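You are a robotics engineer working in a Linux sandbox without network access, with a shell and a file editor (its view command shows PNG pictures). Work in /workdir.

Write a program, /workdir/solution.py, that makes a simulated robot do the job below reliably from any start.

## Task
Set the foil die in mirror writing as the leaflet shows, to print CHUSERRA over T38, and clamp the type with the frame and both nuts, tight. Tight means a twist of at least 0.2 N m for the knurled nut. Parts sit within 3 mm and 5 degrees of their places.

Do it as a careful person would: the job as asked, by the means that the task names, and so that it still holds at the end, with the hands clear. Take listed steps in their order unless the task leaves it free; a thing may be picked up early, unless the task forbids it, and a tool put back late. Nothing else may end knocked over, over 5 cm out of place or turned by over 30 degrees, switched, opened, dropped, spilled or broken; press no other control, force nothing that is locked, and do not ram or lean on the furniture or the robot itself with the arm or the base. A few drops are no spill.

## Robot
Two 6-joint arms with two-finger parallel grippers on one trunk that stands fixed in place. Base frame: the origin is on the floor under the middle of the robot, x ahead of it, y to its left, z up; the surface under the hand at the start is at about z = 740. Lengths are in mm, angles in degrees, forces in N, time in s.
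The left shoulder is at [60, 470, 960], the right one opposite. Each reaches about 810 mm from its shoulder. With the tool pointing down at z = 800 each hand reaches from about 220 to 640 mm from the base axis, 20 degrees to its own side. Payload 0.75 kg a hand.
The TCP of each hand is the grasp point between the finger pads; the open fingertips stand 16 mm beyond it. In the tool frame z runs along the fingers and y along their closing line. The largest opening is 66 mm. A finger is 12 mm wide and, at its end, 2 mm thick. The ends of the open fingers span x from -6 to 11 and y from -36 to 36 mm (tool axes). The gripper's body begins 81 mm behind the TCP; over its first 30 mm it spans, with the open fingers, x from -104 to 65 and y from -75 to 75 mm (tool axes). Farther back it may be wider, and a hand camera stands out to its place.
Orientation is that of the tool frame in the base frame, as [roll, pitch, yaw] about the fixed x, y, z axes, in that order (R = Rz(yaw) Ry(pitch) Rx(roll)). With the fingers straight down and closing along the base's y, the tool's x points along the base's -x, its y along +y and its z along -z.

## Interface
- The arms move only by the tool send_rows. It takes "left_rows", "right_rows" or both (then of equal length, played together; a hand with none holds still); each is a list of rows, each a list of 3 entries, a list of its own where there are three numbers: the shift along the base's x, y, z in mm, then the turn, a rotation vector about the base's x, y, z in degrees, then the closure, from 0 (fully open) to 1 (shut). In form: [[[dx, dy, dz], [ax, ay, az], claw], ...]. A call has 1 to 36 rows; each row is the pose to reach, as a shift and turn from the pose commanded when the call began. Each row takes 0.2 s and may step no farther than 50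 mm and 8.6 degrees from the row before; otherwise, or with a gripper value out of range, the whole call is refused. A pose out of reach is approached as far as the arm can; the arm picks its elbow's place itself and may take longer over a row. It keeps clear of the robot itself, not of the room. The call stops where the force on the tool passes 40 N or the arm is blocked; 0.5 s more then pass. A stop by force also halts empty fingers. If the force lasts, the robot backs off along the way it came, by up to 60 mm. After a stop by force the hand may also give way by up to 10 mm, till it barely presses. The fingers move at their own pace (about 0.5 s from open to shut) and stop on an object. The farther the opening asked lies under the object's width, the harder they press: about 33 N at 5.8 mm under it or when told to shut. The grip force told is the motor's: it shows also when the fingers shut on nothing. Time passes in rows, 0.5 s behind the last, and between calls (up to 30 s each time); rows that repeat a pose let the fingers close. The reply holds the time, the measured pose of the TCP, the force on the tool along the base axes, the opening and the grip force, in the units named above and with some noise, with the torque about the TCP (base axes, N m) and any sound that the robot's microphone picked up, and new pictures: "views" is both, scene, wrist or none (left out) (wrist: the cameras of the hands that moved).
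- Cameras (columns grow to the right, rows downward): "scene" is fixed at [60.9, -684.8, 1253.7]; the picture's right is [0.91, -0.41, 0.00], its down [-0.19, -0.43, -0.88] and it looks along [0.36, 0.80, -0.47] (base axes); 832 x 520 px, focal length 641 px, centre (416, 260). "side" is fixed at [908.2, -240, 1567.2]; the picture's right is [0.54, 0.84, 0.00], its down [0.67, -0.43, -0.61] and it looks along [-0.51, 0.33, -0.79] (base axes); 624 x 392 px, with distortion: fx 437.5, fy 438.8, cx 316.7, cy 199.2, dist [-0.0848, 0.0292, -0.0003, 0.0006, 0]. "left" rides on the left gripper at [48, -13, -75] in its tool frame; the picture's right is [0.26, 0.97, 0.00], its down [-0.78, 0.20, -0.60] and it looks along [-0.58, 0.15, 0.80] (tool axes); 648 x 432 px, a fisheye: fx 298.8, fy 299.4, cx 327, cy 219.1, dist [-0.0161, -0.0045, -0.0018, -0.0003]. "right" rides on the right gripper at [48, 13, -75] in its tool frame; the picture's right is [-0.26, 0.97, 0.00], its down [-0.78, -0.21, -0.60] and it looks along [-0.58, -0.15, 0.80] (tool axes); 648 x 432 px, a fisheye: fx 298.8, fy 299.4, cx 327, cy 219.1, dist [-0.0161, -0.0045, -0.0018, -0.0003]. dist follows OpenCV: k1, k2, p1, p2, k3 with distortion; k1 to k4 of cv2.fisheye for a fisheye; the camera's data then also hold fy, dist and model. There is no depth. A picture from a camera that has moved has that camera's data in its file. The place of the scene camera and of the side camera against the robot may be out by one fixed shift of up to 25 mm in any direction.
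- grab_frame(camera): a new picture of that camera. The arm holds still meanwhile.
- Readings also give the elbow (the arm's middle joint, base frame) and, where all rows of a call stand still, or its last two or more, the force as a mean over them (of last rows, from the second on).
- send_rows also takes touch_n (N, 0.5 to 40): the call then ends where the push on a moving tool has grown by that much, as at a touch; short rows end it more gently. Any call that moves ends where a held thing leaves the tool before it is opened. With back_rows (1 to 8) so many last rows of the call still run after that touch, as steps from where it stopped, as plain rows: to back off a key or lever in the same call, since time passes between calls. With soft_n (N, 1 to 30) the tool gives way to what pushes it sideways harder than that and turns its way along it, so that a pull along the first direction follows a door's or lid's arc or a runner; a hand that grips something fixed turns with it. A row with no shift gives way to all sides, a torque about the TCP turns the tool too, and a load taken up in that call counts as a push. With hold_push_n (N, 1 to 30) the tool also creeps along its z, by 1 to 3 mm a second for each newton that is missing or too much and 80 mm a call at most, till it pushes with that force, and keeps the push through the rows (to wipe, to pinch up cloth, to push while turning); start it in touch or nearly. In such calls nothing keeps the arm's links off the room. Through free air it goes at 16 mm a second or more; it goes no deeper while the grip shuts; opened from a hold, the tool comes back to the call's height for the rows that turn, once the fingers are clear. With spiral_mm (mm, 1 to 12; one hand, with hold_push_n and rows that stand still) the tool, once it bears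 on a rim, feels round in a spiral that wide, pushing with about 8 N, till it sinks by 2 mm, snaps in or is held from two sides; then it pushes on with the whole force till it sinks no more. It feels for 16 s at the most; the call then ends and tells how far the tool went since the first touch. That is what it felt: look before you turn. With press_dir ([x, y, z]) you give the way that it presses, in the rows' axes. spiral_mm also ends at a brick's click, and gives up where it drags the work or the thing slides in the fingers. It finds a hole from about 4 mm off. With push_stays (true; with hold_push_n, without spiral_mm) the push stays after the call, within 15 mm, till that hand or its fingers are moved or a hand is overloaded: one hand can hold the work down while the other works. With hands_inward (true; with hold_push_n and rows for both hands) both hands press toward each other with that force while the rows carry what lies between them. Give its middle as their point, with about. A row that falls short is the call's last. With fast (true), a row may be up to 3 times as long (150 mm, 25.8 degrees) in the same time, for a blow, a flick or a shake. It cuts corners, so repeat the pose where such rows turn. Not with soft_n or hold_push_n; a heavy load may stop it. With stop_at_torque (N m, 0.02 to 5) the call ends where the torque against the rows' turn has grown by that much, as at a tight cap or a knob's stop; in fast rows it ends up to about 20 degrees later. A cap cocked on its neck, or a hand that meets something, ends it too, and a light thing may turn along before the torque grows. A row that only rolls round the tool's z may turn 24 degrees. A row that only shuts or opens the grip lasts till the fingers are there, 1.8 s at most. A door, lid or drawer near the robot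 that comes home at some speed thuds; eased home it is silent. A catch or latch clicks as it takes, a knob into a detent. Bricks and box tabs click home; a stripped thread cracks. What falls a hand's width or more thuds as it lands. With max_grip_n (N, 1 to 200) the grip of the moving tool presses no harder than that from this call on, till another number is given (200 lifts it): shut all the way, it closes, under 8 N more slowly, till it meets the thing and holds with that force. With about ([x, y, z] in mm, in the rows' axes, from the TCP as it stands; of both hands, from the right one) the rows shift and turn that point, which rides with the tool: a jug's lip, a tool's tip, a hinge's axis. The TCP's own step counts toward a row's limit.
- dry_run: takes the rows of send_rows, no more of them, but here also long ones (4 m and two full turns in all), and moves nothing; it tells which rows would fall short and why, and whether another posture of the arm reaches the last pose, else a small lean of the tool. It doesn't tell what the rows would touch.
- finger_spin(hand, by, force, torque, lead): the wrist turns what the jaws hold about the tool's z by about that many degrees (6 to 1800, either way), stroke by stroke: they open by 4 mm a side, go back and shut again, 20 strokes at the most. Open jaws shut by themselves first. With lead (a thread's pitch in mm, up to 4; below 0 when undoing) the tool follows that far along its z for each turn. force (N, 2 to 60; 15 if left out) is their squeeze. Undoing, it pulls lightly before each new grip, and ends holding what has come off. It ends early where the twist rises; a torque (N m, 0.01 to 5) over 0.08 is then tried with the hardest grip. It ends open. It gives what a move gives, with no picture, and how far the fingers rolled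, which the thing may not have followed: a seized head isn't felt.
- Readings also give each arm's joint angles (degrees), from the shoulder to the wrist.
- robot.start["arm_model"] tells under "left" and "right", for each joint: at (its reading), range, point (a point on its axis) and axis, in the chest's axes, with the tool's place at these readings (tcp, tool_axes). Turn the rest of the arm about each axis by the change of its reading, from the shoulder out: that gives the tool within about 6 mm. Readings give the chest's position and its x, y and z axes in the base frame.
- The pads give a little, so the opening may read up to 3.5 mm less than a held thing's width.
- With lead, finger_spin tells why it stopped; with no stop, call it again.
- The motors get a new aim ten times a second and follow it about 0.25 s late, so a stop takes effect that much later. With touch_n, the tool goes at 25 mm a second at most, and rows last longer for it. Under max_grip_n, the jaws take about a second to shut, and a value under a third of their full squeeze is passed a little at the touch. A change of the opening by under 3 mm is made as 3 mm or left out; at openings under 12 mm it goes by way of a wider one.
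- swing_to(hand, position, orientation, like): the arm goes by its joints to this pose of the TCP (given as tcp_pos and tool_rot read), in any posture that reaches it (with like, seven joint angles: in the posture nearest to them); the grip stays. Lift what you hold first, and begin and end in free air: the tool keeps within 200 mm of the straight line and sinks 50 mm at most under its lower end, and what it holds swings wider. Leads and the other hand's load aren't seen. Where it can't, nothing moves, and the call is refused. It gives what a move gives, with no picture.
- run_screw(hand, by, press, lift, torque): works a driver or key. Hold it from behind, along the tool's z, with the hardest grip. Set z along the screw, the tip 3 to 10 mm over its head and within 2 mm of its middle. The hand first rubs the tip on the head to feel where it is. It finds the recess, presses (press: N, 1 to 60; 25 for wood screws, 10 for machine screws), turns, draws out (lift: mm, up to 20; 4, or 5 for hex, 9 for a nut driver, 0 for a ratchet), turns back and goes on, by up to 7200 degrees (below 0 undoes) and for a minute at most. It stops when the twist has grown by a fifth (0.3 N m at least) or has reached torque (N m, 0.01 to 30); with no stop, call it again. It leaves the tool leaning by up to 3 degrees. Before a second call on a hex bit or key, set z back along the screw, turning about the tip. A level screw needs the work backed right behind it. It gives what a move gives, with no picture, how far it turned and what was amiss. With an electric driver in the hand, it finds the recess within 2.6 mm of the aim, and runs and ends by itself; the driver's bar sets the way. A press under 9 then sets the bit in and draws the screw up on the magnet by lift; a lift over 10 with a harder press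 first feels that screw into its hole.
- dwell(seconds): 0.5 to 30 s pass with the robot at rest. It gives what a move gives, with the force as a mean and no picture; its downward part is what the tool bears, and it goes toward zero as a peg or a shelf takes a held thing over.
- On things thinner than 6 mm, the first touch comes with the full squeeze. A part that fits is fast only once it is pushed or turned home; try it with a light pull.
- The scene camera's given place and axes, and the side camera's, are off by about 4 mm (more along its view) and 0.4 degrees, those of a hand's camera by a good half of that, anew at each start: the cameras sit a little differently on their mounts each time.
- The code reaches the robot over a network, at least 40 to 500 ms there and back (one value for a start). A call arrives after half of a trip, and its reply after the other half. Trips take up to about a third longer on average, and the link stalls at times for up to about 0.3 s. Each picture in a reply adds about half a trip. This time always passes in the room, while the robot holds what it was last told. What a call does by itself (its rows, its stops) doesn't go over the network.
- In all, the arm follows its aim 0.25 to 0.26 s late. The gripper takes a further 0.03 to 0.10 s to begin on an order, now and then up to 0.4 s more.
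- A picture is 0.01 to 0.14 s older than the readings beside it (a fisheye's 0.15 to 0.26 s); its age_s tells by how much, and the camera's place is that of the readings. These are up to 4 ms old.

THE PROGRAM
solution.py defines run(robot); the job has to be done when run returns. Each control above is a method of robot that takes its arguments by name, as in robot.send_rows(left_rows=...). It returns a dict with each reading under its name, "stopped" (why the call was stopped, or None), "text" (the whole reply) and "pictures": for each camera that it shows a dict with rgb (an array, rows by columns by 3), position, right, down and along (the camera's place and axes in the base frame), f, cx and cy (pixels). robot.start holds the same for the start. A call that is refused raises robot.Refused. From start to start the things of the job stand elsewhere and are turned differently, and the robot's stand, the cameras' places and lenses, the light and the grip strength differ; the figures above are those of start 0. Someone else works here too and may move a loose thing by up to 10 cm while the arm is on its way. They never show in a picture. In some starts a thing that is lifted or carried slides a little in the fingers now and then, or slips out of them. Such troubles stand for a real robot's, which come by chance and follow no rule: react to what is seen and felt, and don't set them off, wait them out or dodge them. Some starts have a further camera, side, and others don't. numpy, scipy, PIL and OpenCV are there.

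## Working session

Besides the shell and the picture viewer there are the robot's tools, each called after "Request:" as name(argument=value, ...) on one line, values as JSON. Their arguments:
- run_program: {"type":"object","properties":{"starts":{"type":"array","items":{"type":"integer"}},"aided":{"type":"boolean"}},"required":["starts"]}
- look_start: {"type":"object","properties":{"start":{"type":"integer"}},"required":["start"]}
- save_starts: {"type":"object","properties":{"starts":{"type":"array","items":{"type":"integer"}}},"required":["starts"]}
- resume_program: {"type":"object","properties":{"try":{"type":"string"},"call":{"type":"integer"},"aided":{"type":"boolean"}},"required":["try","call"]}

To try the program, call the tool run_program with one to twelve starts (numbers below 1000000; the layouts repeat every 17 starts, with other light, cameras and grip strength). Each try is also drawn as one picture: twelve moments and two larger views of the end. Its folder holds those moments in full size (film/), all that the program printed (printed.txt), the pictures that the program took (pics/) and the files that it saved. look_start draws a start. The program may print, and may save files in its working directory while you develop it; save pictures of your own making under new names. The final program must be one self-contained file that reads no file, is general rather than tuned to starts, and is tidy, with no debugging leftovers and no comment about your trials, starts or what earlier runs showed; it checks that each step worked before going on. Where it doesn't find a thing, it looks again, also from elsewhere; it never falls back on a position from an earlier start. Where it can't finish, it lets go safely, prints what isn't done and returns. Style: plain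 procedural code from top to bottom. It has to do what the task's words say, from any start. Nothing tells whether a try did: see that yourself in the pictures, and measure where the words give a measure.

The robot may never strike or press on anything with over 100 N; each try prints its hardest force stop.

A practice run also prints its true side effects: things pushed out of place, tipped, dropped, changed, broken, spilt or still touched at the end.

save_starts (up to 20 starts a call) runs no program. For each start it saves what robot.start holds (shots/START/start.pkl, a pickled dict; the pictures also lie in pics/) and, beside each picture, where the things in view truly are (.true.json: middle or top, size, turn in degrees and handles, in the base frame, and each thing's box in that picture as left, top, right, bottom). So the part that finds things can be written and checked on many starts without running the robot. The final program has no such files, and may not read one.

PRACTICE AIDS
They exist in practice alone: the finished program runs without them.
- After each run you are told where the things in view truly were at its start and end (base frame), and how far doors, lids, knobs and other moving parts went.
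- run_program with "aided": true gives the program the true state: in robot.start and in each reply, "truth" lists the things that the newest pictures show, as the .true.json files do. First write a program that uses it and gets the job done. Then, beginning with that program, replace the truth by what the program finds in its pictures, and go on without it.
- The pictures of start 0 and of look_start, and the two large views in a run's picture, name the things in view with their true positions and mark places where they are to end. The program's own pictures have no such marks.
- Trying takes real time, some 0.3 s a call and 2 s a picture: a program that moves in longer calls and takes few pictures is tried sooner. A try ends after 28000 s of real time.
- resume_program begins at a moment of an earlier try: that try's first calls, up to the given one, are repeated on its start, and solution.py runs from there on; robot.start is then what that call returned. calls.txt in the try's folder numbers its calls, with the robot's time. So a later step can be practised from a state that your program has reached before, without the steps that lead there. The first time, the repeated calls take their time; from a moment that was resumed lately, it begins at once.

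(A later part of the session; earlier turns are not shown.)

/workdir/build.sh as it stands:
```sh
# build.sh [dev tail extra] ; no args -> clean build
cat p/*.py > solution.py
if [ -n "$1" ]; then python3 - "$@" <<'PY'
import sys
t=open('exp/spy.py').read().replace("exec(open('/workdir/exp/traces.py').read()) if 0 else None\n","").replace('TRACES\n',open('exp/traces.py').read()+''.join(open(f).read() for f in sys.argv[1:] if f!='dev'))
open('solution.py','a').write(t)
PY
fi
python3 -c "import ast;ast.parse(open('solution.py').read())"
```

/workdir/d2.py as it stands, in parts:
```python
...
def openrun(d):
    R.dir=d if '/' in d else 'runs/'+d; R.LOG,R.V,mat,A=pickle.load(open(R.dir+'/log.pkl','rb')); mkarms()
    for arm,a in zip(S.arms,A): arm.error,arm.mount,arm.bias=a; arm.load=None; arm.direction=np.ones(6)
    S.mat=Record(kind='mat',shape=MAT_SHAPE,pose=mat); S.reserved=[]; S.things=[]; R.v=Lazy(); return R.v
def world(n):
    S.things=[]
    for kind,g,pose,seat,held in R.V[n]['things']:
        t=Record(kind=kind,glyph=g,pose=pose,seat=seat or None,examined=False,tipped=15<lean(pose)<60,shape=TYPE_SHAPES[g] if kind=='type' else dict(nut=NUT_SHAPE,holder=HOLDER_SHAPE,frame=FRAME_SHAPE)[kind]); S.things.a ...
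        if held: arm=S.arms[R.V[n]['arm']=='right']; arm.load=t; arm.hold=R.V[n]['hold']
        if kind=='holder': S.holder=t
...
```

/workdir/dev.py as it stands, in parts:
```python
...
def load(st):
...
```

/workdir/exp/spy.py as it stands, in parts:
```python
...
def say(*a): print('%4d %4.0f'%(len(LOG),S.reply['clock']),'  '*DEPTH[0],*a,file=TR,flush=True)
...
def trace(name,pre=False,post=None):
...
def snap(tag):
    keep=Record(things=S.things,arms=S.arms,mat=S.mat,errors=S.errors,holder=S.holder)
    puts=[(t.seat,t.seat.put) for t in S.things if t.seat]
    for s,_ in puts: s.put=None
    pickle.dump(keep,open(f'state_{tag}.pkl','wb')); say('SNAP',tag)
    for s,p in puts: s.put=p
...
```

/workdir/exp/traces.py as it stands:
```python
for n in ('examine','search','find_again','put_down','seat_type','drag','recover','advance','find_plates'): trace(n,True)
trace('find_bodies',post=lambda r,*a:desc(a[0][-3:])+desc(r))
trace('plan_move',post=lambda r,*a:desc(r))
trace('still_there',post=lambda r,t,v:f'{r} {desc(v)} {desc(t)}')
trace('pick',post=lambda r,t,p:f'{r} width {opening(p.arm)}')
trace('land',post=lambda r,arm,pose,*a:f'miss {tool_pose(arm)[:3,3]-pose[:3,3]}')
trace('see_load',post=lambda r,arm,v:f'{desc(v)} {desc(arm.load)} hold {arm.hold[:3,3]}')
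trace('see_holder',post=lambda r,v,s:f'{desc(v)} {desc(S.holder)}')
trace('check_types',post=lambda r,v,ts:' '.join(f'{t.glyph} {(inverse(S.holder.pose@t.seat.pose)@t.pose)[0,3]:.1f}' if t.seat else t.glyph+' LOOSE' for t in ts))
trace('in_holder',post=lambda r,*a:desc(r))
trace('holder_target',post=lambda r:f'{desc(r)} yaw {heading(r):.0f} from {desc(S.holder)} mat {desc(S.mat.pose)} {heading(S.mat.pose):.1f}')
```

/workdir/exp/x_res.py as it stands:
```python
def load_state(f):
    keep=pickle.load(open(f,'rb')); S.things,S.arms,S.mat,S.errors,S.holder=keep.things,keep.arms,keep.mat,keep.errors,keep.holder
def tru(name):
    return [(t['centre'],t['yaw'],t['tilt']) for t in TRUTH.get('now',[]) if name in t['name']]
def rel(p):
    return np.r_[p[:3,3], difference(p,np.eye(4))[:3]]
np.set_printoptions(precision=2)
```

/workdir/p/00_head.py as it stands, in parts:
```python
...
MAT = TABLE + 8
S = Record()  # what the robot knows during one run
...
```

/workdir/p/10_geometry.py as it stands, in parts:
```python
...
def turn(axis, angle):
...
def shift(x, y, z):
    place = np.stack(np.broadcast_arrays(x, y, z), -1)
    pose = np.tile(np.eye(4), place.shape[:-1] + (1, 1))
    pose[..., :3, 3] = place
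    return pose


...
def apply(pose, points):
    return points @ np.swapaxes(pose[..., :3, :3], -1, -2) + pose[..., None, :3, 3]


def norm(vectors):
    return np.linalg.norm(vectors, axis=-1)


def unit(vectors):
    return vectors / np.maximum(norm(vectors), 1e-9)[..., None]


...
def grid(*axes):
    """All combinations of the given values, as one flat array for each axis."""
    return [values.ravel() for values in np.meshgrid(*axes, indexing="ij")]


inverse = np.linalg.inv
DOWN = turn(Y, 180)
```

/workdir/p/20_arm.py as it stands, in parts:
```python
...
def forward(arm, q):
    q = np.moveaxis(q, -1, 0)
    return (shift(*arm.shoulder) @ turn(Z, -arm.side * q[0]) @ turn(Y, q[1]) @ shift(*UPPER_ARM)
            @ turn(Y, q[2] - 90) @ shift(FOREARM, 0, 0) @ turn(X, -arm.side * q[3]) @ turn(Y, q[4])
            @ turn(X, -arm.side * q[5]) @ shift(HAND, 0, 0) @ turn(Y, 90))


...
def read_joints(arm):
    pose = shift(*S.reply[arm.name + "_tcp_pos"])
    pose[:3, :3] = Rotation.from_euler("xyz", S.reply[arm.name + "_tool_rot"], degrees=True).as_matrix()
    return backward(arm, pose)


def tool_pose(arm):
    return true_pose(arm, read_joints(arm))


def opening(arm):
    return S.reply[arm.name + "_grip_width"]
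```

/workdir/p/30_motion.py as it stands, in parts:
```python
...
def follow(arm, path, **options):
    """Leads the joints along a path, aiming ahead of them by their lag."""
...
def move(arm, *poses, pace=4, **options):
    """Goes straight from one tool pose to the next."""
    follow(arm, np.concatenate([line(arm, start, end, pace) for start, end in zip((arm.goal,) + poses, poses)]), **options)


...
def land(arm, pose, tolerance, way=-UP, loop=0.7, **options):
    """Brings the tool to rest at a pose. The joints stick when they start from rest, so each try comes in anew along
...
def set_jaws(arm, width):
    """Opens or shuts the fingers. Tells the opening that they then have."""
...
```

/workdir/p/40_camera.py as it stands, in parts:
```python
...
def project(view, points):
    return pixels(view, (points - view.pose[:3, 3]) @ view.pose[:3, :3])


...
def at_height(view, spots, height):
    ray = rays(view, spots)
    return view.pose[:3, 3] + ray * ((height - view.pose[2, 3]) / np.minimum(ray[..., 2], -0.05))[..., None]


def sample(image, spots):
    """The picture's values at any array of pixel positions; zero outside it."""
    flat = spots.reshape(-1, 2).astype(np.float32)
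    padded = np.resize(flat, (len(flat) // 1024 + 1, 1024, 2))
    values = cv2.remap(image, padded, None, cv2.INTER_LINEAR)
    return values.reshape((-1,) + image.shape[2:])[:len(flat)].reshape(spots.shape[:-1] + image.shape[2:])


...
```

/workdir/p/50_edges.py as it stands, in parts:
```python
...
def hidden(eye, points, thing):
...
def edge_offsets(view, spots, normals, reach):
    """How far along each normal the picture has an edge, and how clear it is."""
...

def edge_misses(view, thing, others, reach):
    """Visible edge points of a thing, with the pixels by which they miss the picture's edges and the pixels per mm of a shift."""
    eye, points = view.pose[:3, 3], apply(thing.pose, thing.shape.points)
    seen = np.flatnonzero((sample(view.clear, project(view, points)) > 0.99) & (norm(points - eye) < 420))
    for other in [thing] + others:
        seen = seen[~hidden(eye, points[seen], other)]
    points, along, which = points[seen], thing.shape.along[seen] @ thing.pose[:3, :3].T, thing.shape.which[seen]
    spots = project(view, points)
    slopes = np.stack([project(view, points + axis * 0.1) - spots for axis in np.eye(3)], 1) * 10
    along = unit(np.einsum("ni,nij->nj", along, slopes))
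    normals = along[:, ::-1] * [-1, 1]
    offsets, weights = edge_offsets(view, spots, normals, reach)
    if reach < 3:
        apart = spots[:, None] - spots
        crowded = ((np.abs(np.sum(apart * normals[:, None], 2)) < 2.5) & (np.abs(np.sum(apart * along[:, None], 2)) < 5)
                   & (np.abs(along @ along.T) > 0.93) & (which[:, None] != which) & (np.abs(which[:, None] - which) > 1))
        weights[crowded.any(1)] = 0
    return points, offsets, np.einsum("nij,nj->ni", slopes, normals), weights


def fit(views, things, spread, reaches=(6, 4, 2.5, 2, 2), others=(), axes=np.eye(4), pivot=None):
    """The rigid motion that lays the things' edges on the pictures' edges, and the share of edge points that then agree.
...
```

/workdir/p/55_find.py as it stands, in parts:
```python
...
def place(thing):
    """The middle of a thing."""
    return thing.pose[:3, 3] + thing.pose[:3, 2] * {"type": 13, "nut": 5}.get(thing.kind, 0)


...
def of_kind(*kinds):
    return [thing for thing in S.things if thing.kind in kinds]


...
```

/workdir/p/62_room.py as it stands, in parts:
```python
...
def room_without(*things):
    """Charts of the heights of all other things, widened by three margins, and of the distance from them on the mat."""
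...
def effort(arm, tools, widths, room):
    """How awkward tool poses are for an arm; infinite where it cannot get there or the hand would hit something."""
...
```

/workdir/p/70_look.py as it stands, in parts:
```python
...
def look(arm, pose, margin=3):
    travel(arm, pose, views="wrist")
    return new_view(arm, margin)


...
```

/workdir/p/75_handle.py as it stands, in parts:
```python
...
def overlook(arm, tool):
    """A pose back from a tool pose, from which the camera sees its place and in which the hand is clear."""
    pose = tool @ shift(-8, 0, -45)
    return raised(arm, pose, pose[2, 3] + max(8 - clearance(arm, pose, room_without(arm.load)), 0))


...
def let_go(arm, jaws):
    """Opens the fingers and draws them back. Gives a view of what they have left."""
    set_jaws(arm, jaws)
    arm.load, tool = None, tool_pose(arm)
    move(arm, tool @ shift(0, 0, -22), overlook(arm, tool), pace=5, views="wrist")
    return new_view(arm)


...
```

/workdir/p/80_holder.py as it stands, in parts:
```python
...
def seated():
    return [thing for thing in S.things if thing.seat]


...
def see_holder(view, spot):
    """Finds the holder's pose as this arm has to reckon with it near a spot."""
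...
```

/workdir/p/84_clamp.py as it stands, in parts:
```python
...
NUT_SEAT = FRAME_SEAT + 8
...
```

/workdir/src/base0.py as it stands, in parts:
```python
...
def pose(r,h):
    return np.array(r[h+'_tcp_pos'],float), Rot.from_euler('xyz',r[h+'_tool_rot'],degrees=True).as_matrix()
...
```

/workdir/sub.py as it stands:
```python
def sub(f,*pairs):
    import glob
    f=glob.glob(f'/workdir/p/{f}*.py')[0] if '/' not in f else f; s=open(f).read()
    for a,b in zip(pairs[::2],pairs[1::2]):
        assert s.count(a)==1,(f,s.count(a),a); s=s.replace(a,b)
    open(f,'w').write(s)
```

View /workdir/v/m.png

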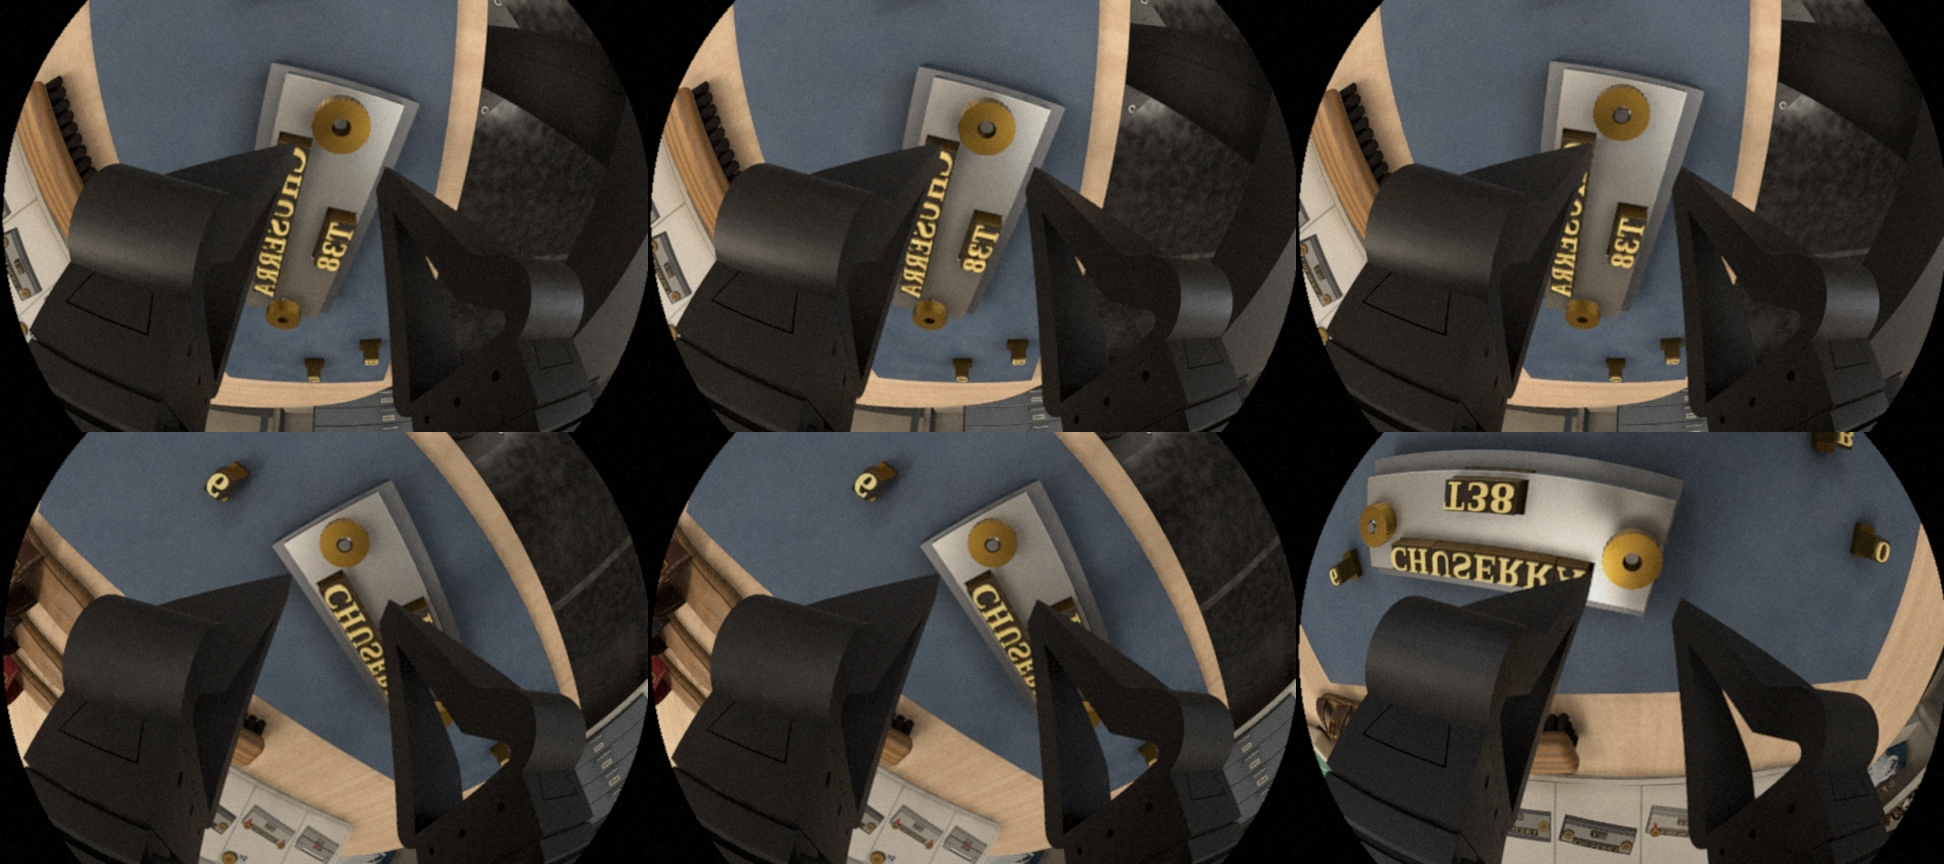

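```bash
cd /workdir; cat > exp/x_n3.py <<'E'
def setup_turn(nut,z,xo=0):
        yaws=np.arange(0,360,7.5); base=S.holder.pose@shift(nut.seat.pose[0,3],0,NUT_SEAT+6.5)
        tools=base@turn(Z,yaws[:,None]-np.arange(0,91,22.5))@DOWN@shift(0,0,-14)
        cost=np.array([effort(a,tools,33,room_without(nut)).mean(1) for a in S.arms])
        i,j=np.unravel_index(cost.argmin(),cost.shape); arm=S.arms[i]; set_jaws(arm,33)
        view=look(arm,overlook(arm,tools[j,0])); see_holder(view,place(nut))
        tool=S.holder.pose@shift(nut.seat.pose[0,3],0,NUT_SEAT+z)@turn(Z,yaws[j])@DOWN@shift(-xo,0,-14)
        land(arm,shift(0,0,16)@tool,0.9); move(arm,tool,pace=3)
        q=read_joints(arm); arm.farthest=q; arm.direction=np.zeros(6)
        return arm,q
def where(arm): return (inverse(S.holder.pose)@tool_pose(arm)@shift(0,0,14))[:3,3]
E
cat > exp/x_n4.py <<'E'
def do_job():
    load_state('/workdir/runs/018_start5/state_nuts.pkl')
    nut=of_kind('nut')[0]
    for rnd in range(3):
        arm,q=setup_turn(nut,7.5)
        for k in range(8):
            w=set_jaws(arm,0)
            follow(arm,q+np.outer(np.arange(1,13)/12,[0,0,0,0,0,-90*arm.side]))
            set_jaws(arm,33)
            follow(arm,q+np.outer(1-np.arange(1,13)/12,[0,0,0,0,0,-90*arm.side]))
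        let_go(arm,35); say(tru('nut'),tru('frame'),tru('holder'))
    snap('low')
    arm,q=setup_turn(nut,5.5)
    for k in range(2):
        set_jaws(arm,0)
        for a in range(4,91,4):
            follow(arm,(q+[0,0,0,0,0,-a*arm.side])[None],views='wrist' if k else 'none')
            say(k,a,'lag %.1f'%(arm.aim-read_joints(arm))[5],opening(arm),S.reply[arm.name+'_finger_force'],S.reply[arm.name+'_wrist_torque'][2],where(arm),tru('nut')[0][1] if k else '',tru('frame')[0][1:] if k else '')
        set_jaws(arm,33)
        follow(arm,q+np.outer(1-np.arange(1,13)/12,[0,0,0,0,0,-90*arm.side]))
    let_go(arm,35); say(tru('nut'),tru('frame'),tru('holder'))
E
bash build.sh dev exp/x_res.py exp/x_n3.py exp/x_n4.py
```

```text
(no output)
```

Request:
resume_program(try="018_start5", call=434, aided=true)

```text
start 5: the program ran to its end; ended at 1980 s after 177 calls; force stops 0; side effects: none; picture: runs/020_start5/film.png
truly, at the start (base frame, mm): type holder middle [437.0, 80.0, 768.0], turned -90.0 degrees; letter c type middle [511.0, 99.0, 762.0], turned 134.0 degrees; letter h type middle [379.0, 235.0, 762.0], turned -136.0 degrees; letter u type middle [351.0, 17.0, 762.0], turned -154.0 degrees; letter s type middle [338.0, 354.0, 762.0], turned 120.0 degrees; letter e type middle [527.0, 168.0, 762.0], turned 100.0 degrees; letter r type middle [301.0, 61.0, 747.0], turned -180.0 degrees; letter r type middle [332.0, -59.0, 762.0], turned 166.0 degrees; letter a type middle [313.0, -207.0, 754.0], turned -166.0 degrees; letter t type middle [470.0, -42.0, 762.0], turned 9.0 degrees; figure three type middle [382.0, 316.0, 762.0], turned -157.0 degrees; figure eight type middle [547.0, 39.0, 762.0], turned 9.0 degrees; clamp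 frame middle [546.0, 269.0, 752.0], turned -147.0 degrees; knurled nut middle [357.0, 148.0, 753.0], turned -38.0 degrees; knurled nut middle [359.0, -198.0, 753.0], turned -164.0 degrees; figure six type middle [422.0, -65.0, 762.0], turned -90.0 degrees
truly, at the end (base frame, mm): type holder middle [413.0, 86.0, 768.0], turned -108.0 degrees; letter c type middle [414.0, 31.0, 775.0], turned -108.0 degrees; letter h type middle [419.0, 46.0, 775.0], turned -108.0 degrees; letter u type middle [424.0, 60.0, 775.0], turned -108.0 degrees; letter s type middle [428.0, 73.0, 775.0], turned -107.0 degrees; letter e type middle [431.0, 85.0, 775.0], turned -108.0 degrees; letter r type middle [440.0, 112.0, 775.0], turned -108.0 degrees; letter r type middle [436.0, 99.0, 775.0], turned -108.0 degrees; letter a type middle [445.0, 127.0, 775.0], turned -108.0 degrees; letter t type middle [392.0, 79.0, 775.0], turned -108.0 degrees; figure three type middle [396.0, 91.0, 775.0], turned -108.0 degrees; figure eight type middle [399.0, 103.0, 775.0], turned -108.0 degrees; clamp frame middle [413.0, 85.0, 773.0], turned -108.0 degrees; knurled nut middle [390.0, 15.0, 781.0], turned 81.0 degrees; knurled nut middle [436.0, 157.0, 789.0], turned -115.0 degrees; letter o type middle [422.0, 319.0, 762.0], turned -90.0 degrees
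```

```bash
cd /workdir; cat > tt.sh <<'E'
cat runs/$1*/trace.txt | sed -E 's/ +/ /g; s/\[ /[/g; s/ \]/]/g; s/\.0,/,/g' | grep -v "land ->\|find_bodies -> .*\[\]$" | cut -c1-${2:-200}
E
bash tt.sh 020
```

```text
 3 1602 see_holder -> v0 <holder [412.83 84.88 767.65] yaw -106.3 lean 0 |holder d[-2.17 -1.12 -0.35] yaw -106 tilt 0> 
 40 1694 [([392, 15, 787.0], -126, 0), ([436, 158, 789.0], -114, 0)] [([414, 86, 773.0], -107, 0)] [([414, 86, 768.0], -107, 0)]
 42 1696 see_holder -> v2 <holder [412.16 84.71 767.66] yaw -107.1 lean 0 |holder d[-1.84 -1.29 -0.34] yaw -107 tilt 0> 
 78 1787 [([390, 15, 784.0], -127, 0), ([436, 158, 789.0], -114, 0)] [([413, 86, 773.0], -108, 0)] [([413, 86, 768.0], -108, 0)]
 80 1790 see_holder -> v4 <holder [411.22 84.86 767.54] yaw -107.7 lean 0 |holder d[-1.78 -1.14 -0.46] yaw -108 tilt 0> 
 119 1889 [([390, 15, 782.0], -127, 0), ([436, 157, 789.0], -114, 0)] [([413, 86, 773.0], -108, 0)] [([413, 86, 768.0], -108, 0)]
 119 1889 SNAP low
 121 1892 see_holder -> v6 <holder [410.85 84.42 767.34] yaw -107.9 lean 0 |holder d[-2.15 -1.58 -0.66] yaw -108 tilt 0> 
 126 1905 0 4 lag -0.5 23.3 23.4 0.11 [75.84 -0.07 35.78] 
 127 1906 0 8 lag -0.2 23.3 23.3 0.03 [75.78 -0.19 35.88] 
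 128 1907 0 12 lag -0.1 23.3 22.8 0.01 [75.81 -0.31 35.88] 
 129 1908 0 16 lag -0.2 23.3 22.9 0.05 [75.83 -0.39 35.78] 
 130 1910 0 20 lag -0.5 23.3 22.8 0.05 [75.73 -0.42 35.78] 
 131 1911 0 24 lag -0.3 23.3 23.4 0.04 [75.76 -0.53 35.68] 
 132 1912 0 28 lag -0.4 23.3 22.8 0.07 [75.76 -0.62 35.68] 
 133 1913 0 32 lag -0.1 23.3 22.9 0.02 [75.71 -0.77 35.69] 
 134 1914 0 36 lag -0.1 23.3 23.0 0.06 [75.63 -0.82 35.69] 
 135 1916 0 40 lag -0.5 23.3 23.1 0.11 [75.62 -0.8 35.69] 
 136 1917 0 44 lag -0.7 23.3 22.8 0.12 [75.58 -0.78 35.68] 
 137 1918 0 48 lag -0.4 23.3 23.3 0.02 [75.56 -1.02 35.69] 
 138 1919 0 52 lag -0.6 23.3 23.1 0.11 [75.47 -1.06 35.69] 
 139 1920 0 56 lag -0.4 23.3 23.1 0.04 [75.39 -1.21 35.7] 
 140 1921 0 60 lag -0.4 23.3 22.8 0.1 [75.38 -1.2 35.69] 
 141 1923 0 64 lag -0.5 23.3 23.1 0.06 [75.36 -1.19 35.69] 
 142 1924 0 68 lag -0.2 23.3 22.9 0.05 [74.87 -1.27 35.89] 
 143 1925 0 72 lag -0.4 23.3 23.8 0.07 [74.87 -1.28 35.89] 
 144 1926 0 76 lag -0.6 23.3 23.0 0.12 [74.82 -1.08 35.79] 
 145 1927 0 80 lag -0.4 23.3 23.1 0.05 [74.76 -1.31 35.79] 
 146 1928 0 84 lag -0.5 23.3 23.0 0.1 [74.63 -1.24 35.79] 
 147 1930 0 88 lag -0.2 23.3 22.6 0.11 [74.63 -1.26 35.8] 
 151 1937 1 4 lag -0.5 23.4 22.7 0.14 [75.21 -0.3 37.79] 140.0 (-108, 1)
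 152 1938 1 8 lag -0.5 23.4 23.0 0.09 [75.21 -0.32 37.79] 136.0 (-108, 1)
 153 1940 1 12 lag -0.8 23.4 22.9 0.15 [75.2 -0.4 37.78] 132.0 (-108, 1)
 154 1941 1 16 lag -0.6 23.4 23.0 0.09 [75.23 -0.51 37.79] 128.0 (-108, 1)
 155 1942 1 20 lag -0.6 23.3 22.5 0.04 [75.25 -0.52 37.79] 124.0 (-108, 1)
 156 1944 1 24 lag -0.8 23.3 23.3 0.18 [75.24 -0.51 37.69] 120.0 (-108, 1)
 157 1945 1 28 lag -0.5 23.3 22.6 0.12 [75.28 -0.61 37.79] 116.0 (-108, 1)
 158 1946 1 32 lag -0.7 23.3 22.9 0.21 [75.24 -0.5 37.69] 112.0 (-108, 1)
 159 1948 1 36 lag -0.8 23.3 23.2 0.15 [75.18 -0.66 37.69] 108.0 (-108, 1)
 160 1949 1 40 lag -1.0 23.3 22.9 0.21 [75.28 -0.59 37.58] 104.0 (-108, 1)
 161 1950 1 44 lag -0.8 23.3 23.4 0.22 [75.22 -0.72 37.59] 100.0 (-108, 1)
 162 1951 1 48 lag -1.2 23.3 23.2 0.25 [75.17 -0.62 37.58] 97.0 (-108, 1)
 163 1953 1 52 lag -1.7 23.3 22.5 0.32 [75.17 -0.63 37.59] 93.0 (-108, 1)
 164 1954 1 56 lag -1.7 23.3 22.6 0.34 [75.21 -0.74 37.49] 89.0 (-108, 1)
 165 1955 1 60 lag -1.6 23.4 23.0 0.33 [75.11 -0.77 37.49] 86.0 (-108, 1)
 166 1957 1 64 lag -1.5 23.6 23.1 0.33 [75.42 -1.09 37.59] 84.0 (-108, 1)
 167 1958 1 68 lag -1.4 23.8 23.3 0.33 [75.75 -1.44 37.5] 83.0 (-108, 1)
 168 1959 1 72 lag -1.3 24.0 23.4 0.34 [75.76 -2.17 37.6] 83.0 (-108, 1)
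 169 1961 1 76 lag -1.2 24.0 22.6 0.33 [75.94 -2.79 37.51] 82.0 (-108, 1)
 170 1962 1 80 lag -0.1 23.5 23.0 0.06 [75.41 -4.17 37.33] 82.0 (-108, 1)
 171 1963 1 84 lag -0.4 22.8 23.3 0.12 [75.06 -4.85 37.34] 82.0 (-108, 1)
 172 1964 1 88 lag -1.2 22.4 23.4 0.24 [74.89 -5.44 37.54] 81.0 (-108, 1)
 176 1974 [([390, 15, 781.0], 81, 0), ([436, 157, 789.0], -115, 0)] [([413, 85, 773.0], -108, 1)] [([413, 86, 768.0], -108, 0)]
```

```bash
cd /workdir
python3 - <<'E'
import pickle,glob,numpy as np
for f in sorted(glob.glob('runs/01[45]_start*/log.pkl')):
    LOG=pickle.load(open(f,'rb'))[0]
    print(f,[ (a,np.round(np.median([r[a+'_finger_force'] for k,kw,r in LOG if r[a+'_finger_force']>10] or [0]),1)) for a in ('left','right')])
E
cat > t.py <<'E'
from d2 import *
import re
rng=np.random.default_rng(0)
for run,ns in (('019_start5',[0,2,6,8,10]),('018_start5',[0,3,9]),('016_start5',[1,3,5]),('015_start5',[60,70,84,85])):
    v=openrun(run)
    for n in ns:
        view=v[n]; world(n); 
        if not hasattr(S,'holder'): continue
        T=[t for t in view.truth if t['name']=='type holder']
        asm=[S.holder]+[t for t in S.things if t.kind=='frame' and t.seat]
        others=[t for t in S.things if (t.seat or t is view.arm.load) and not any(t is a for a in asm)]
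        spot=at_height(view,np.array([324.,130]),MAT+30); out=[]; t0=time.time()
        for k in range(9):
            st=np.eye(4) if k==0 else shift(*S.holder.pose[:3,3])@turn(Z,rng.uniform(-4,4))@shift(*rng.uniform(-8,8,2),0)@shift(*-S.holder.pose[:3,3])
            m,sh=fit([view],[Record(shape=a.shape,pose=st@a.pose) for a in asm],[0.2,0.2,2,3,3,1.5],(9,6,4,2.5,2,2),[Record(shape=a.shape,pose=st@a.pose if a.seat else a.pose) for a in others],pivot=spot)
            P=m@st@S.holder.pose; out.append('%.2f/%.0f'%(sh,norm(P[:2,3]-np.array(T[0]['centre'][:2])+[1.2,1.1])))
        print(run,n,out,'%.2fs'%((time.time()-t0)/9))
        for a in S.arms: a.load=None
E
python3 t.py
```

```text
runs/014_start0/log.pkl [('left', np.float64(33.0)), ('right', np.float64(33.0))]
runs/014_start13/log.pkl [('left', np.float64(33.0)), ('right', np.float64(32.8))]
runs/015_start1/log.pkl [('left', np.float64(33.0)), ('right', np.float64(33.0))]
runs/015_start11/log.pkl [('left', np.float64(0.0)), ('right', np.float64(25.9))]
runs/015_start13/log.pkl [('left', np.float64(33.1)), ('right', np.float64(32.9))]
runs/015_start14/log.pkl [('left', np.float64(31.0)), ('right', np.float64(31.0))]
runs/015_start2/log.pkl [('left', np.float64(0.0)), ('right', np.float64(0.0))]
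runs/015_start3/log.pkl [('left', np.float64(0.0)), ('right', np.float64(0.0))]
runs/015_start5/log.pkl [('left', np.float64(23.0)), ('right', np.float64(23.0))]
runs/015_start7/log.pkl [('left', np.float64(0.0)), ('right', np.float64(0.0))]
019_start5 0 ['0.87/0', '0.51/5', '0.39/7', '0.52/1', '0.27/6', '0.32/8', '0.44/3', '0.46/5', '0.60/2'] 0.04s
019_start5 2 ['0.69/1', '0.59/7', '0.35/3', '0.48/3', '0.53/0', '0.21/7', '0.64/1', '0.83/1', '0.50/2'] 0.04s
019_start5 6 ['0.83/0', '0.34/5', '0.23/8', '0.31/4', '0.48/6', '0.46/6', '0.81/0', '0.37/4', '0.29/6'] 0.04s
019_start5 8 ['0.34/5', '0.43/4', '0.29/9', '0.47/9', '0.35/7', '0.29/5', '0.35/11', '0.27/3', '0.62/8'] 0.04s
019_start5 10 ['0.22/2', '0.12/11', '0.34/1', '0.35/1', '0.15/14', '0.18/3', '0.14/3', '0.19/11', '0.19/5'] 0.05s
018_start5 0 ['0.54/0', '0.51/6', '0.51/7', '0.49/6', '0.43/1', '0.52/2', '0.37/4', '0.49/2', '0.13/9'] 0.02s
018_start5 3 ['0.96/0', '0.26/9', '0.80/0', '0.29/4', '0.81/0', '0.42/4', '0.35/2', '0.32/11', '0.46/8'] 0.02s
018_start5 9 ['0.56/0', '0.55/0', '0.15/3', '0.32/3', '0.25/7', '0.13/5', '0.34/4', '0.35/5', '0.18/1'] 0.05s
016_start5 1 ['0.46/0', '0.28/10', '0.26/10', '0.27/1', '0.30/5', '0.30/8', '0.22/3', '0.30/5', '0.27/6'] 0.03s
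016_start5 3 ['0.36/1', '0.35/5', '0.19/10', '0.21/10', '0.28/6', '0.43/2', '0.31/4', '0.20/5', '0.38/7'] 0.02s
016_start5 5 ['0.71/2', '0.53/5', '0.65/4', '0.51/12', '0.48/1', '0.45/5', '0.81/12', '0.73/4', '0.69/7'] 0.01s
015_start5 60 ['0.86/1', '0.85/1', '0.66/7', '0.38/8', '0.61/9', '0.26/9', '0.27/1', '0.29/5', '0.46/4'] 0.02s
015_start5 70 ['0.88/0', '0.25/6', '0.76/0', '0.72/4', '0.70/8', '0.71/4', '0.72/6', '0.68/10', '0.66/0'] 0.02s
015_start5 84 ['0.58/0', '0.51/0', '0.52/0', '0.34/1', '0.25/11', '0.51/0', '0.53/0', '0.31/5', '0.23/8'] 0.02s
015_start5 85 ['0.92/0', '0.82/2', '0.40/10', '0.89/0', '0.82/0', '0.31/11', '0.89/0', '0.81/0', '0.76/2'] 0.02s
```

```bash
cd /workdir; python3 - <<'E'
from sub import sub
sub('50','''def edge_misses(view, thing, others, reach):
    """Visible edge points of a thing, with the pixels by which they miss the picture's edges and the pixels per mm of a shift."""
    eye, points = view.pose[:3, 3], apply(thing.pose, thing.shape.points)
    seen = np.flatnonzero((sample(view.clear, project(view, points)) > 0.99) & (norm(points - eye) < 420))
    for other in [thing] + others:
        seen = seen[~hidden(eye, points[seen], other)]
    points, along, which = points[seen], thing.shape.along[seen] @ thing.pose[:3, :3].T, thing.shape.which[seen]
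    spots = project(view, points)
    slopes = np.stack([project(view, points + axis * 0.1) - spots for axis in np.eye(3)], 1) * 10
    along = unit(np.einsum("ni,nij->nj", along, slopes))
    normals = along[:, ::-1] * [-1, 1]
    offsets, weights = edge_offsets(view, spots, normals, reach)
    if reach < 3:
        apart = spots[:, None] - spots
        crowded = ((np.abs(np.sum(apart * normals[:, None], 2)) < 2.5) & (np.abs(np.sum(apart * along[:, None], 2)) < 5)
                   & (np.abs(along @ along.T) > 0.93) & (which[:, None] != which) & (np.abs(which[:, None] - which) > 1))
        weights[crowded.any(1)] = 0
    return points, offsets, np.einsum("nij,nj->ni", slopes, normals), weights
''','''def visible_edges(view, thing, others):
    """The visible edge points of a thing, their edges' numbers and normals in the picture, and the pixels per mm across these."""
    eye, points = view.pose[:3, 3], apply(thing.pose, thing.shape.points)
    seen = np.flatnonzero((sample(view.clear, project(view, points)) > 0.99) & (norm(points - eye) < 420))
    for other in [thing] + others:
        seen = seen[~hidden(eye, points[seen], other)]
    points, along = points[seen], thing.shape.along[seen] @ thing.pose[:3, :3].T
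    slopes = np.stack([project(view, points + axis * 0.1) - project(view, points) for axis in np.eye(3)], 1) * 10
    normals = unit(np.einsum("ni,nij->nj", along, slopes))[:, ::-1] * [-1, 1]
    return points, thing.shape.which[seen], normals, np.einsum("nij,nj->ni", slopes, normals)


def edge_misses(view, thing, others, reach):
    """Visible edge points of a thing, with the pixels by which they miss the picture's edges, their slopes and their weights."""
    points, which, normals, slopes = visible_edges(view, thing, others)
    spots = project(view, points)
    offsets, weights = edge_offsets(view, spots, normals, reach)
    if reach < 3:
        apart = spots[:, None] - spots
        crowded = ((np.abs(np.sum(apart * normals[:, None], 2)) < 2.5) & (norm(apart) < 5.5)
                   & (np.abs(normals @ normals.T) > 0.93) & (np.abs(which[:, None] - which) > 1))
        weights[crowded.any(1)] = 0
    return points, offsets, slopes, weights


def scan(view, things, others, motions):
    """Of many motions, the one that lays the things' edges on the clearest edges in the picture."""
    found = [visible_edges(view, thing, others + things) for thing in things]
    points, _, normals, _ = (np.concatenate(column) for column in zip(*found))
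    every = len(points) // 400 + 1
    spots, normals = project(view, apply(motions, points[::every])), 1.5 * normals[::every]
    shade = cv2.GaussianBlur(np.sqrt(view.light), (0, 0), 0.7)
    contrast = norm(sample(shade, spots + normals) - sample(shade, spots - normals)) * sample(view.clear, spots)
    return motions[np.sqrt(np.minimum(contrast, 0.25)).sum(1).argmax()]
''')
E
cat > t.py <<'E'
from d2 import *
rng=np.random.default_rng(0)
def shove(things,m):
    for t in things: t.pose=m@t.pose
for run,ns in (('019_start5',[0,2,6,8,10]),('018_start5',[0,3,9]),('016_start5',[1,2,3,5]),('015_start5',[33,34,35,36,37,38,39,40,60,70,84,85]),('015_start1',range(36,60,2))):
    v=openrun(run)
    for n in ns:
        view=v[n]; world(n); 
        T=[t for t in view.truth if t['name']=='type holder']
        if not T or norm(view.pose[:2,3]-S.holder.pose[:2,3])>130: continue
        grp=[S.holder]+seated(); others=[t for t in S.things if t is view.arm.load]
        spot=at_height(view,np.array([324.,130]),MAT+30); out=[]; t0=time.time(); P0=S.holder.pose
        for k in range(6):
            st=np.eye(4) if k==0 else shift(*spot)@turn(Z,rng.uniform(-4,4))@shift(*rng.uniform(-8,8,2),0)@shift(*-spot)
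            shove(grp,st@P0@inverse(S.holder.pose))
            x,y,yaw=grid(np.arange(-10,10.1,1.25),np.arange(-10,10.1,1.25),np.arange(-5,5.1,1.25))
            shove(grp,scan(view,grp,others,shift(spot[0]+x,spot[1]+y,0)@turn(Z,yaw)@shift(-spot[0],-spot[1],0)))
            m,sh=fit([view],grp,[0.2,0.2,2,3,3,1.5],(4,2.5,2),others,pivot=spot); shove(grp,m)
            out.append('%.2f/%.0f'%(sh,norm(S.holder.pose[:2,3]-np.array(T[0]['centre'][:2])+[1.2,1.1])))
        print(run,n,len(grp),len(others),out,'%.2fs'%((time.time()-t0)/6))
        for a in S.arms: a.load=None
E
python3 t.py
```

```text
019_start5 0 15 0 ['0.48/1', '0.49/1', '0.49/1', '0.48/1', '0.48/1', '0.48/1'] 0.17s
019_start5 2 15 0 ['0.51/1', '0.50/1', '0.50/1', '0.50/1', '0.50/1', '0.50/1'] 0.15s
019_start5 6 15 0 ['0.47/0', '0.48/0', '0.47/0', '0.47/0', '0.47/0', '0.47/0'] 0.16s
019_start5 8 15 0 ['0.38/1', '0.35/1', '0.28/1', '0.37/1', '0.20/2', '0.37/1'] 0.17s
019_start5 10 15 0 ['0.34/0', '0.35/0', '0.34/0', '0.35/0', '0.34/0', '0.35/0'] 0.19s
018_start5 0 12 1 ['0.31/0', '0.30/1', '0.29/0', '0.27/0', '0.26/1', '0.30/0'] 0.13s
018_start5 3 13 1 ['0.56/0', '0.55/0', '0.55/0', '0.55/0', '0.55/0', '0.55/0'] 0.11s
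018_start5 9 14 1 ['0.48/0', '0.47/0', '0.47/0', '0.47/0', '0.47/0', '0.47/0'] 0.16s
016_start5 1 12 1 ['0.36/1', '0.36/1', '0.35/0', '0.37/0', '0.36/1', '0.36/1'] 0.16s
016_start5 2 12 1 ['0.24/1', '0.26/1', '0.25/1', '0.25/1', '0.27/0', '0.25/1'] 0.18s
016_start5 3 12 1 ['0.27/1', '0.27/1', '0.26/1', '0.20/2', '0.24/10', '0.26/14'] 0.17s
016_start5 5 12 1 ['0.47/0', '0.47/0', '0.48/0', '0.48/0', '0.48/0', '0.47/0'] 0.14s
015_start5 34 1 0 ['0.85/0', '0.85/0', '0.85/0', '0.85/0', '0.85/0', '0.85/0'] 0.09s
015_start5 35 1 0 ['0.24/2', '0.67/1', '0.25/4', '0.38/14', '0.26/2', '0.38/14'] 0.09s
015_start5 36 1 0 ['0.86/1', '0.86/1', '0.85/1', '0.85/1', '0.85/1', '0.85/1'] 0.09s
015_start5 37 1 0 ['0.24/2', '0.25/2', '0.29/2', '0.24/2', '0.37/14', '0.29/3'] 0.10s
015_start5 38 1 0 ['0.50/1', '0.50/1', '0.50/1', '0.50/1', '0.50/1', '0.50/1'] 0.04s
015_start5 60 7 1 ['0.59/1', '0.59/1', '0.60/1', '0.59/1', '0.60/1', '0.60/1'] 0.09s
015_start5 70 8 0 ['0.43/0', '0.43/0', '0.43/0', '0.43/0', '0.43/0', '0.43/0'] 0.15s
015_start5 84 11 1 ['0.35/1', '0.34/0', '0.34/1', '0.34/1', '0.35/1', '0.36/1'] 0.15s
015_start5 85 12 0 ['0.48/0', '0.48/0', '0.46/0', '0.47/0', '0.47/0', '0.48/0'] 0.17s
015_start1 40 1 0 ['0.16/9', '0.12/19', '0.10/24', '0.19/15', '0.21/7', '0.19/7'] 0.06s
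015_start1 44 1 1 ['0.45/2', '0.45/2', '0.45/2', '0.45/2', '0.45/2', '0.45/2'] 0.07s
015_start1 48 3 0 ['0.46/1', '0.45/1', '0.45/1', '0.45/1', '0.49/1', '0.51/1'] 0.08s
015_start1 50 3 1 ['0.65/2', '0.64/2', '0.64/2', '0.65/2', '0.64/2', '0.65/2'] 0.07s
015_start1 52 4 0 ['0.47/1', '0.47/1', '0.47/1', '0.47/1', '0.47/1', '0.46/1'] 0.08s
015_start1 54 4 0 ['0.58/1', '0.58/1', '0.29/21', '0.58/1', '0.58/1', '0.59/1'] 0.06s
015_start1 56 4 0 ['0.45/1', '0.45/1', '0.45/1', '0.45/1', '0.45/1', '0.45/1'] 0.08s
015_start1 58 5 0 ['0.47/1', '0.46/1', '0.46/1', '0.46/1', '0.46/1', '0.46/1'] 0.11s
```

```bash
cd /workdir; cat > exp/x_n5.py <<'E'
def do_job():
    load_state('/workdir/runs/020_start5/state_low.pkl')
    nut=of_kind('nut')[0]
    arm,q=setup_turn(nut,5.5); set_jaws(arm,0); follow(arm,q+np.outer(np.arange(1,13)/12,[0,0,0,0,0,-90*arm.side])); let_go(arm,35)
    for z,xo in ((6.5,0),(6.5,0),(4.2,0),(4.2,1.3),(6.5,1.3),(6.5,2.5),(4.2,2.5),(4.2,-1),(8,1.3)):
        arm,q=setup_turn(nut,z,xo); w=set_jaws(arm,0); p0=where(arm); out=[]
        for a in range(4,91,4):
            follow(arm,(q+[0,0,0,0,0,-a*arm.side])[None])
            tq=-np.dot(S.reply[arm.name+'_wrist_torque'],forward(arm,read_joints(arm))[:3,2])
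            out.append('%.2f/%.1f'%(tq,opening(arm)))
            if norm((where(arm)-p0)[:2])>2.5 or tq>0.6: break
        let_go(arm,35); say(z,xo,w,p0,' '.join(out),tru('nut')[0],tru('holder')[0])
E
bash build.sh dev exp/x_res.py exp/x_n3.py exp/x_n5.py
```

```text
(no output)
```

Request:
resume_program(try="020_start5", call=553, aided=true)

```text
start 5: the program ran to its end; ended at 2262 s after 183 calls; force stops 0; side effects: none; picture: runs/021_start5/film.png
truly, at the start (base frame, mm): type holder middle [437.0, 80.0, 768.0], turned -90.0 degrees; letter c type middle [511.0, 99.0, 762.0], turned 134.0 degrees; letter h type middle [379.0, 235.0, 762.0], turned -136.0 degrees; letter u type middle [351.0, 17.0, 762.0], turned -154.0 degrees; letter s type middle [338.0, 354.0, 762.0], turned 120.0 degrees; letter e type middle [527.0, 168.0, 762.0], turned 100.0 degrees; letter r type middle [301.0, 61.0, 747.0], turned -180.0 degrees; letter r type middle [332.0, -59.0, 762.0], turned 166.0 degrees; letter a type middle [313.0, -207.0, 754.0], turned -166.0 degrees; letter t type middle [470.0, -42.0, 762.0], turned 9.0 degrees; figure three type middle [382.0, 316.0, 762.0], turned -157.0 degrees; figure eight type middle [547.0, 39.0, 762.0], turned 9.0 degrees; clamp frame middle [546.0, 269.0, 752.0], turned -147.0 degrees; knurled nut middle [357.0, 148.0, 753.0], turned -38.0 degrees; knurled nut middle [359.0, -198.0, 753.0], turned -164.0 degrees; figure six type middle [422.0, -65.0, 762.0], turned -90.0 degrees
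truly, at the end (base frame, mm): type holder middle [413.0, 86.0, 768.0], turned -108.0 degrees; letter c type middle [414.0, 32.0, 775.0], turned -108.0 degrees; letter h type middle [419.0, 46.0, 775.0], turned -108.0 degrees; letter u type middle [423.0, 60.0, 775.0], turned -108.0 degrees; letter s type middle [428.0, 73.0, 775.0], turned -108.0 degrees; letter e type middle [431.0, 86.0, 775.0], turned -108.0 degrees; letter r type middle [436.0, 99.0, 775.0], turned -108.0 degrees; letter t type middle [392.0, 79.0, 775.0], turned -108.0 degrees; figure three type middle [395.0, 91.0, 775.0], turned -108.0 degrees; clamp frame middle [413.0, 85.0, 773.0], turned -108.0 degrees; knurled nut middle [389.0, 15.0, 781.0], turned 56.0 degrees; knurled nut middle [436.0, 157.0, 789.0], turned -115.0 degrees; letter o type middle [422.0, 319.0, 762.0], turned -90.0 degrees; letter b type middle [357.0, 272.0, 762.0], turned -90.0 degrees; sample sandal middle [630.0, -230.0, 779.0], turned -87.0 degrees; figure six type middle [422.0, -65.0, 762.0], turned -90.0 degrees
```

```bash
cd /workdir; bash tt.sh 021 400 | grep -v see_holder
```

```text
 37 1966 6.5 0 23.3 [75.61 0.16 35.58] 0.08/23.3 0.15/23.3 0.11/23.3 0.06/23.3 0.11/23.3 0.15/23.3 0.12/23.3 0.19/23.3 0.15/23.3 0.22/23.3 0.26/23.3 0.27/23.3 0.30/23.4 0.30/23.4 0.31/23.6 0.28/23.9 0.26/24.0 ([390, 15, 781.0], 86, 0) ([413, 86, 768.0], -108, 0)
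 53 1997 6.5 0 23.9 [74.8 -0.17 34.23] 0.07/23.3 0.15/23.2 0.30/23.3 0.36/23.5 0.34/23.9 0.34/24.2 0.32/24.4 0.27/24.5 ([390, 15, 781.0], 82, 0) ([413, 86, 768.0], -108, 0)
 70 2026 4.2 0 24.6 [74.46 -0.07 30.98] 0.08/24.3 -0.08/23.5 0.22/23.2 0.27/23.2 0.43/23.4 0.44/23.6 0.36/23.9 0.35/24.2 0.30/24.4 0.24/24.6 ([390, 15, 781.0], 74, 0) ([413, 86, 768.0], -108, 0)
 92 2074 4.2 1.3 25.0 [74.47 0.03 33.42] 0.17/24.9 0.11/24.6 -0.06/24.0 0.05/23.4 0.20/23.2 0.34/23.2 0.37/23.5 0.39/23.8 0.29/24.1 0.29/24.4 ([390, 15, 781.0], 70, 0) ([413, 86, 768.0], -108, 0)
 112 2107 6.5 1.3 25.0 [73.68 0.03 33.88] 0.23/25.0 0.17/24.9 0.06/24.6 0.04/24.3 -0.06/23.6 0.12/23.3 0.30/23.3 0.36/23.5 0.40/23.6 0.39/24.1 0.31/24.5 0.29/24.8 0.26/24.8 ([390, 15, 781.0], 64, 0) ([413, 86, 768.0], -108, 0)
 130 2150 6.5 2.5 24.8 [72.03 -0.48 35.99] 0.29/24.9 0.23/25.0 0.15/25.0 0.20/24.8 0.12/24.5 0.03/24.1 ([390, 15, 781.0], 63, 0) ([413, 86, 768.0], -108, 0)
 149 2194 4.2 2.5 24.8 [73.2 -0.46 34.58] 0.29/24.8 0.23/25.0 0.17/25.0 0.15/24.9 0.14/24.6 0.07/24.2 -0.00/23.6 ([389, 15, 781.0], 62, 0) ([413, 86, 768.0], -108, 0)
 159 2214 4.2 -1 24.2 [76.34 -0.04 34.43] 0.28/24.4 0.30/24.6 -0.02/24.0 ([389, 15, 781.0], 60, 0) ([413, 86, 768.0], -108, 0)
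 182 2258 8 1.3 24.3 [74.54 -0.2 37.22] 0.29/24.5 0.25/24.8 0.23/24.8 0.20/24.8 0.19/24.8 -0.04/24.3 0.06/23.6 0.05/23.3 0.18/23.1 0.30/23.2 0.27/23.5 0.34/23.8 0.25/24.0 ([389, 15, 781.0], 56, 0) ([413, 86, 768.0], -108, 0)
```

```bash
cd /workdir; ls runs | tail -4; grep -c "" p/*.py | tr '\n' ' '; grep -n "def scan" -A3 p/50_edges.py
```

```text
018_start5
019_start5
020_start5
021_start5
p/00_head.py:25 p/10_geometry.py:72 p/20_arm.py:65 p/30_motion.py:122 p/40_camera.py:105 p/45_shapes.py:138 p/50_edges.py:86 p/55_find.py:222 p/60_calibrate.py:128 p/62_room.py:124 p/65_plan.py:92 p/70_look.py:111 p/75_handle.py:127 p/80_holder.py:123 p/82_seat.py:82 p/84_clamp.py:63 p/90_job.py:71 52:def scan(view, things, others, motions):
53-    """Of many motions, the one that lays the things' edges on the clearest edges in the picture."""
54-    found = [visible_edges(view, thing, others + things) for thing in things]
55-    points, _, normals, _ = (np.concatenate(column) for column in zip(*found))
```

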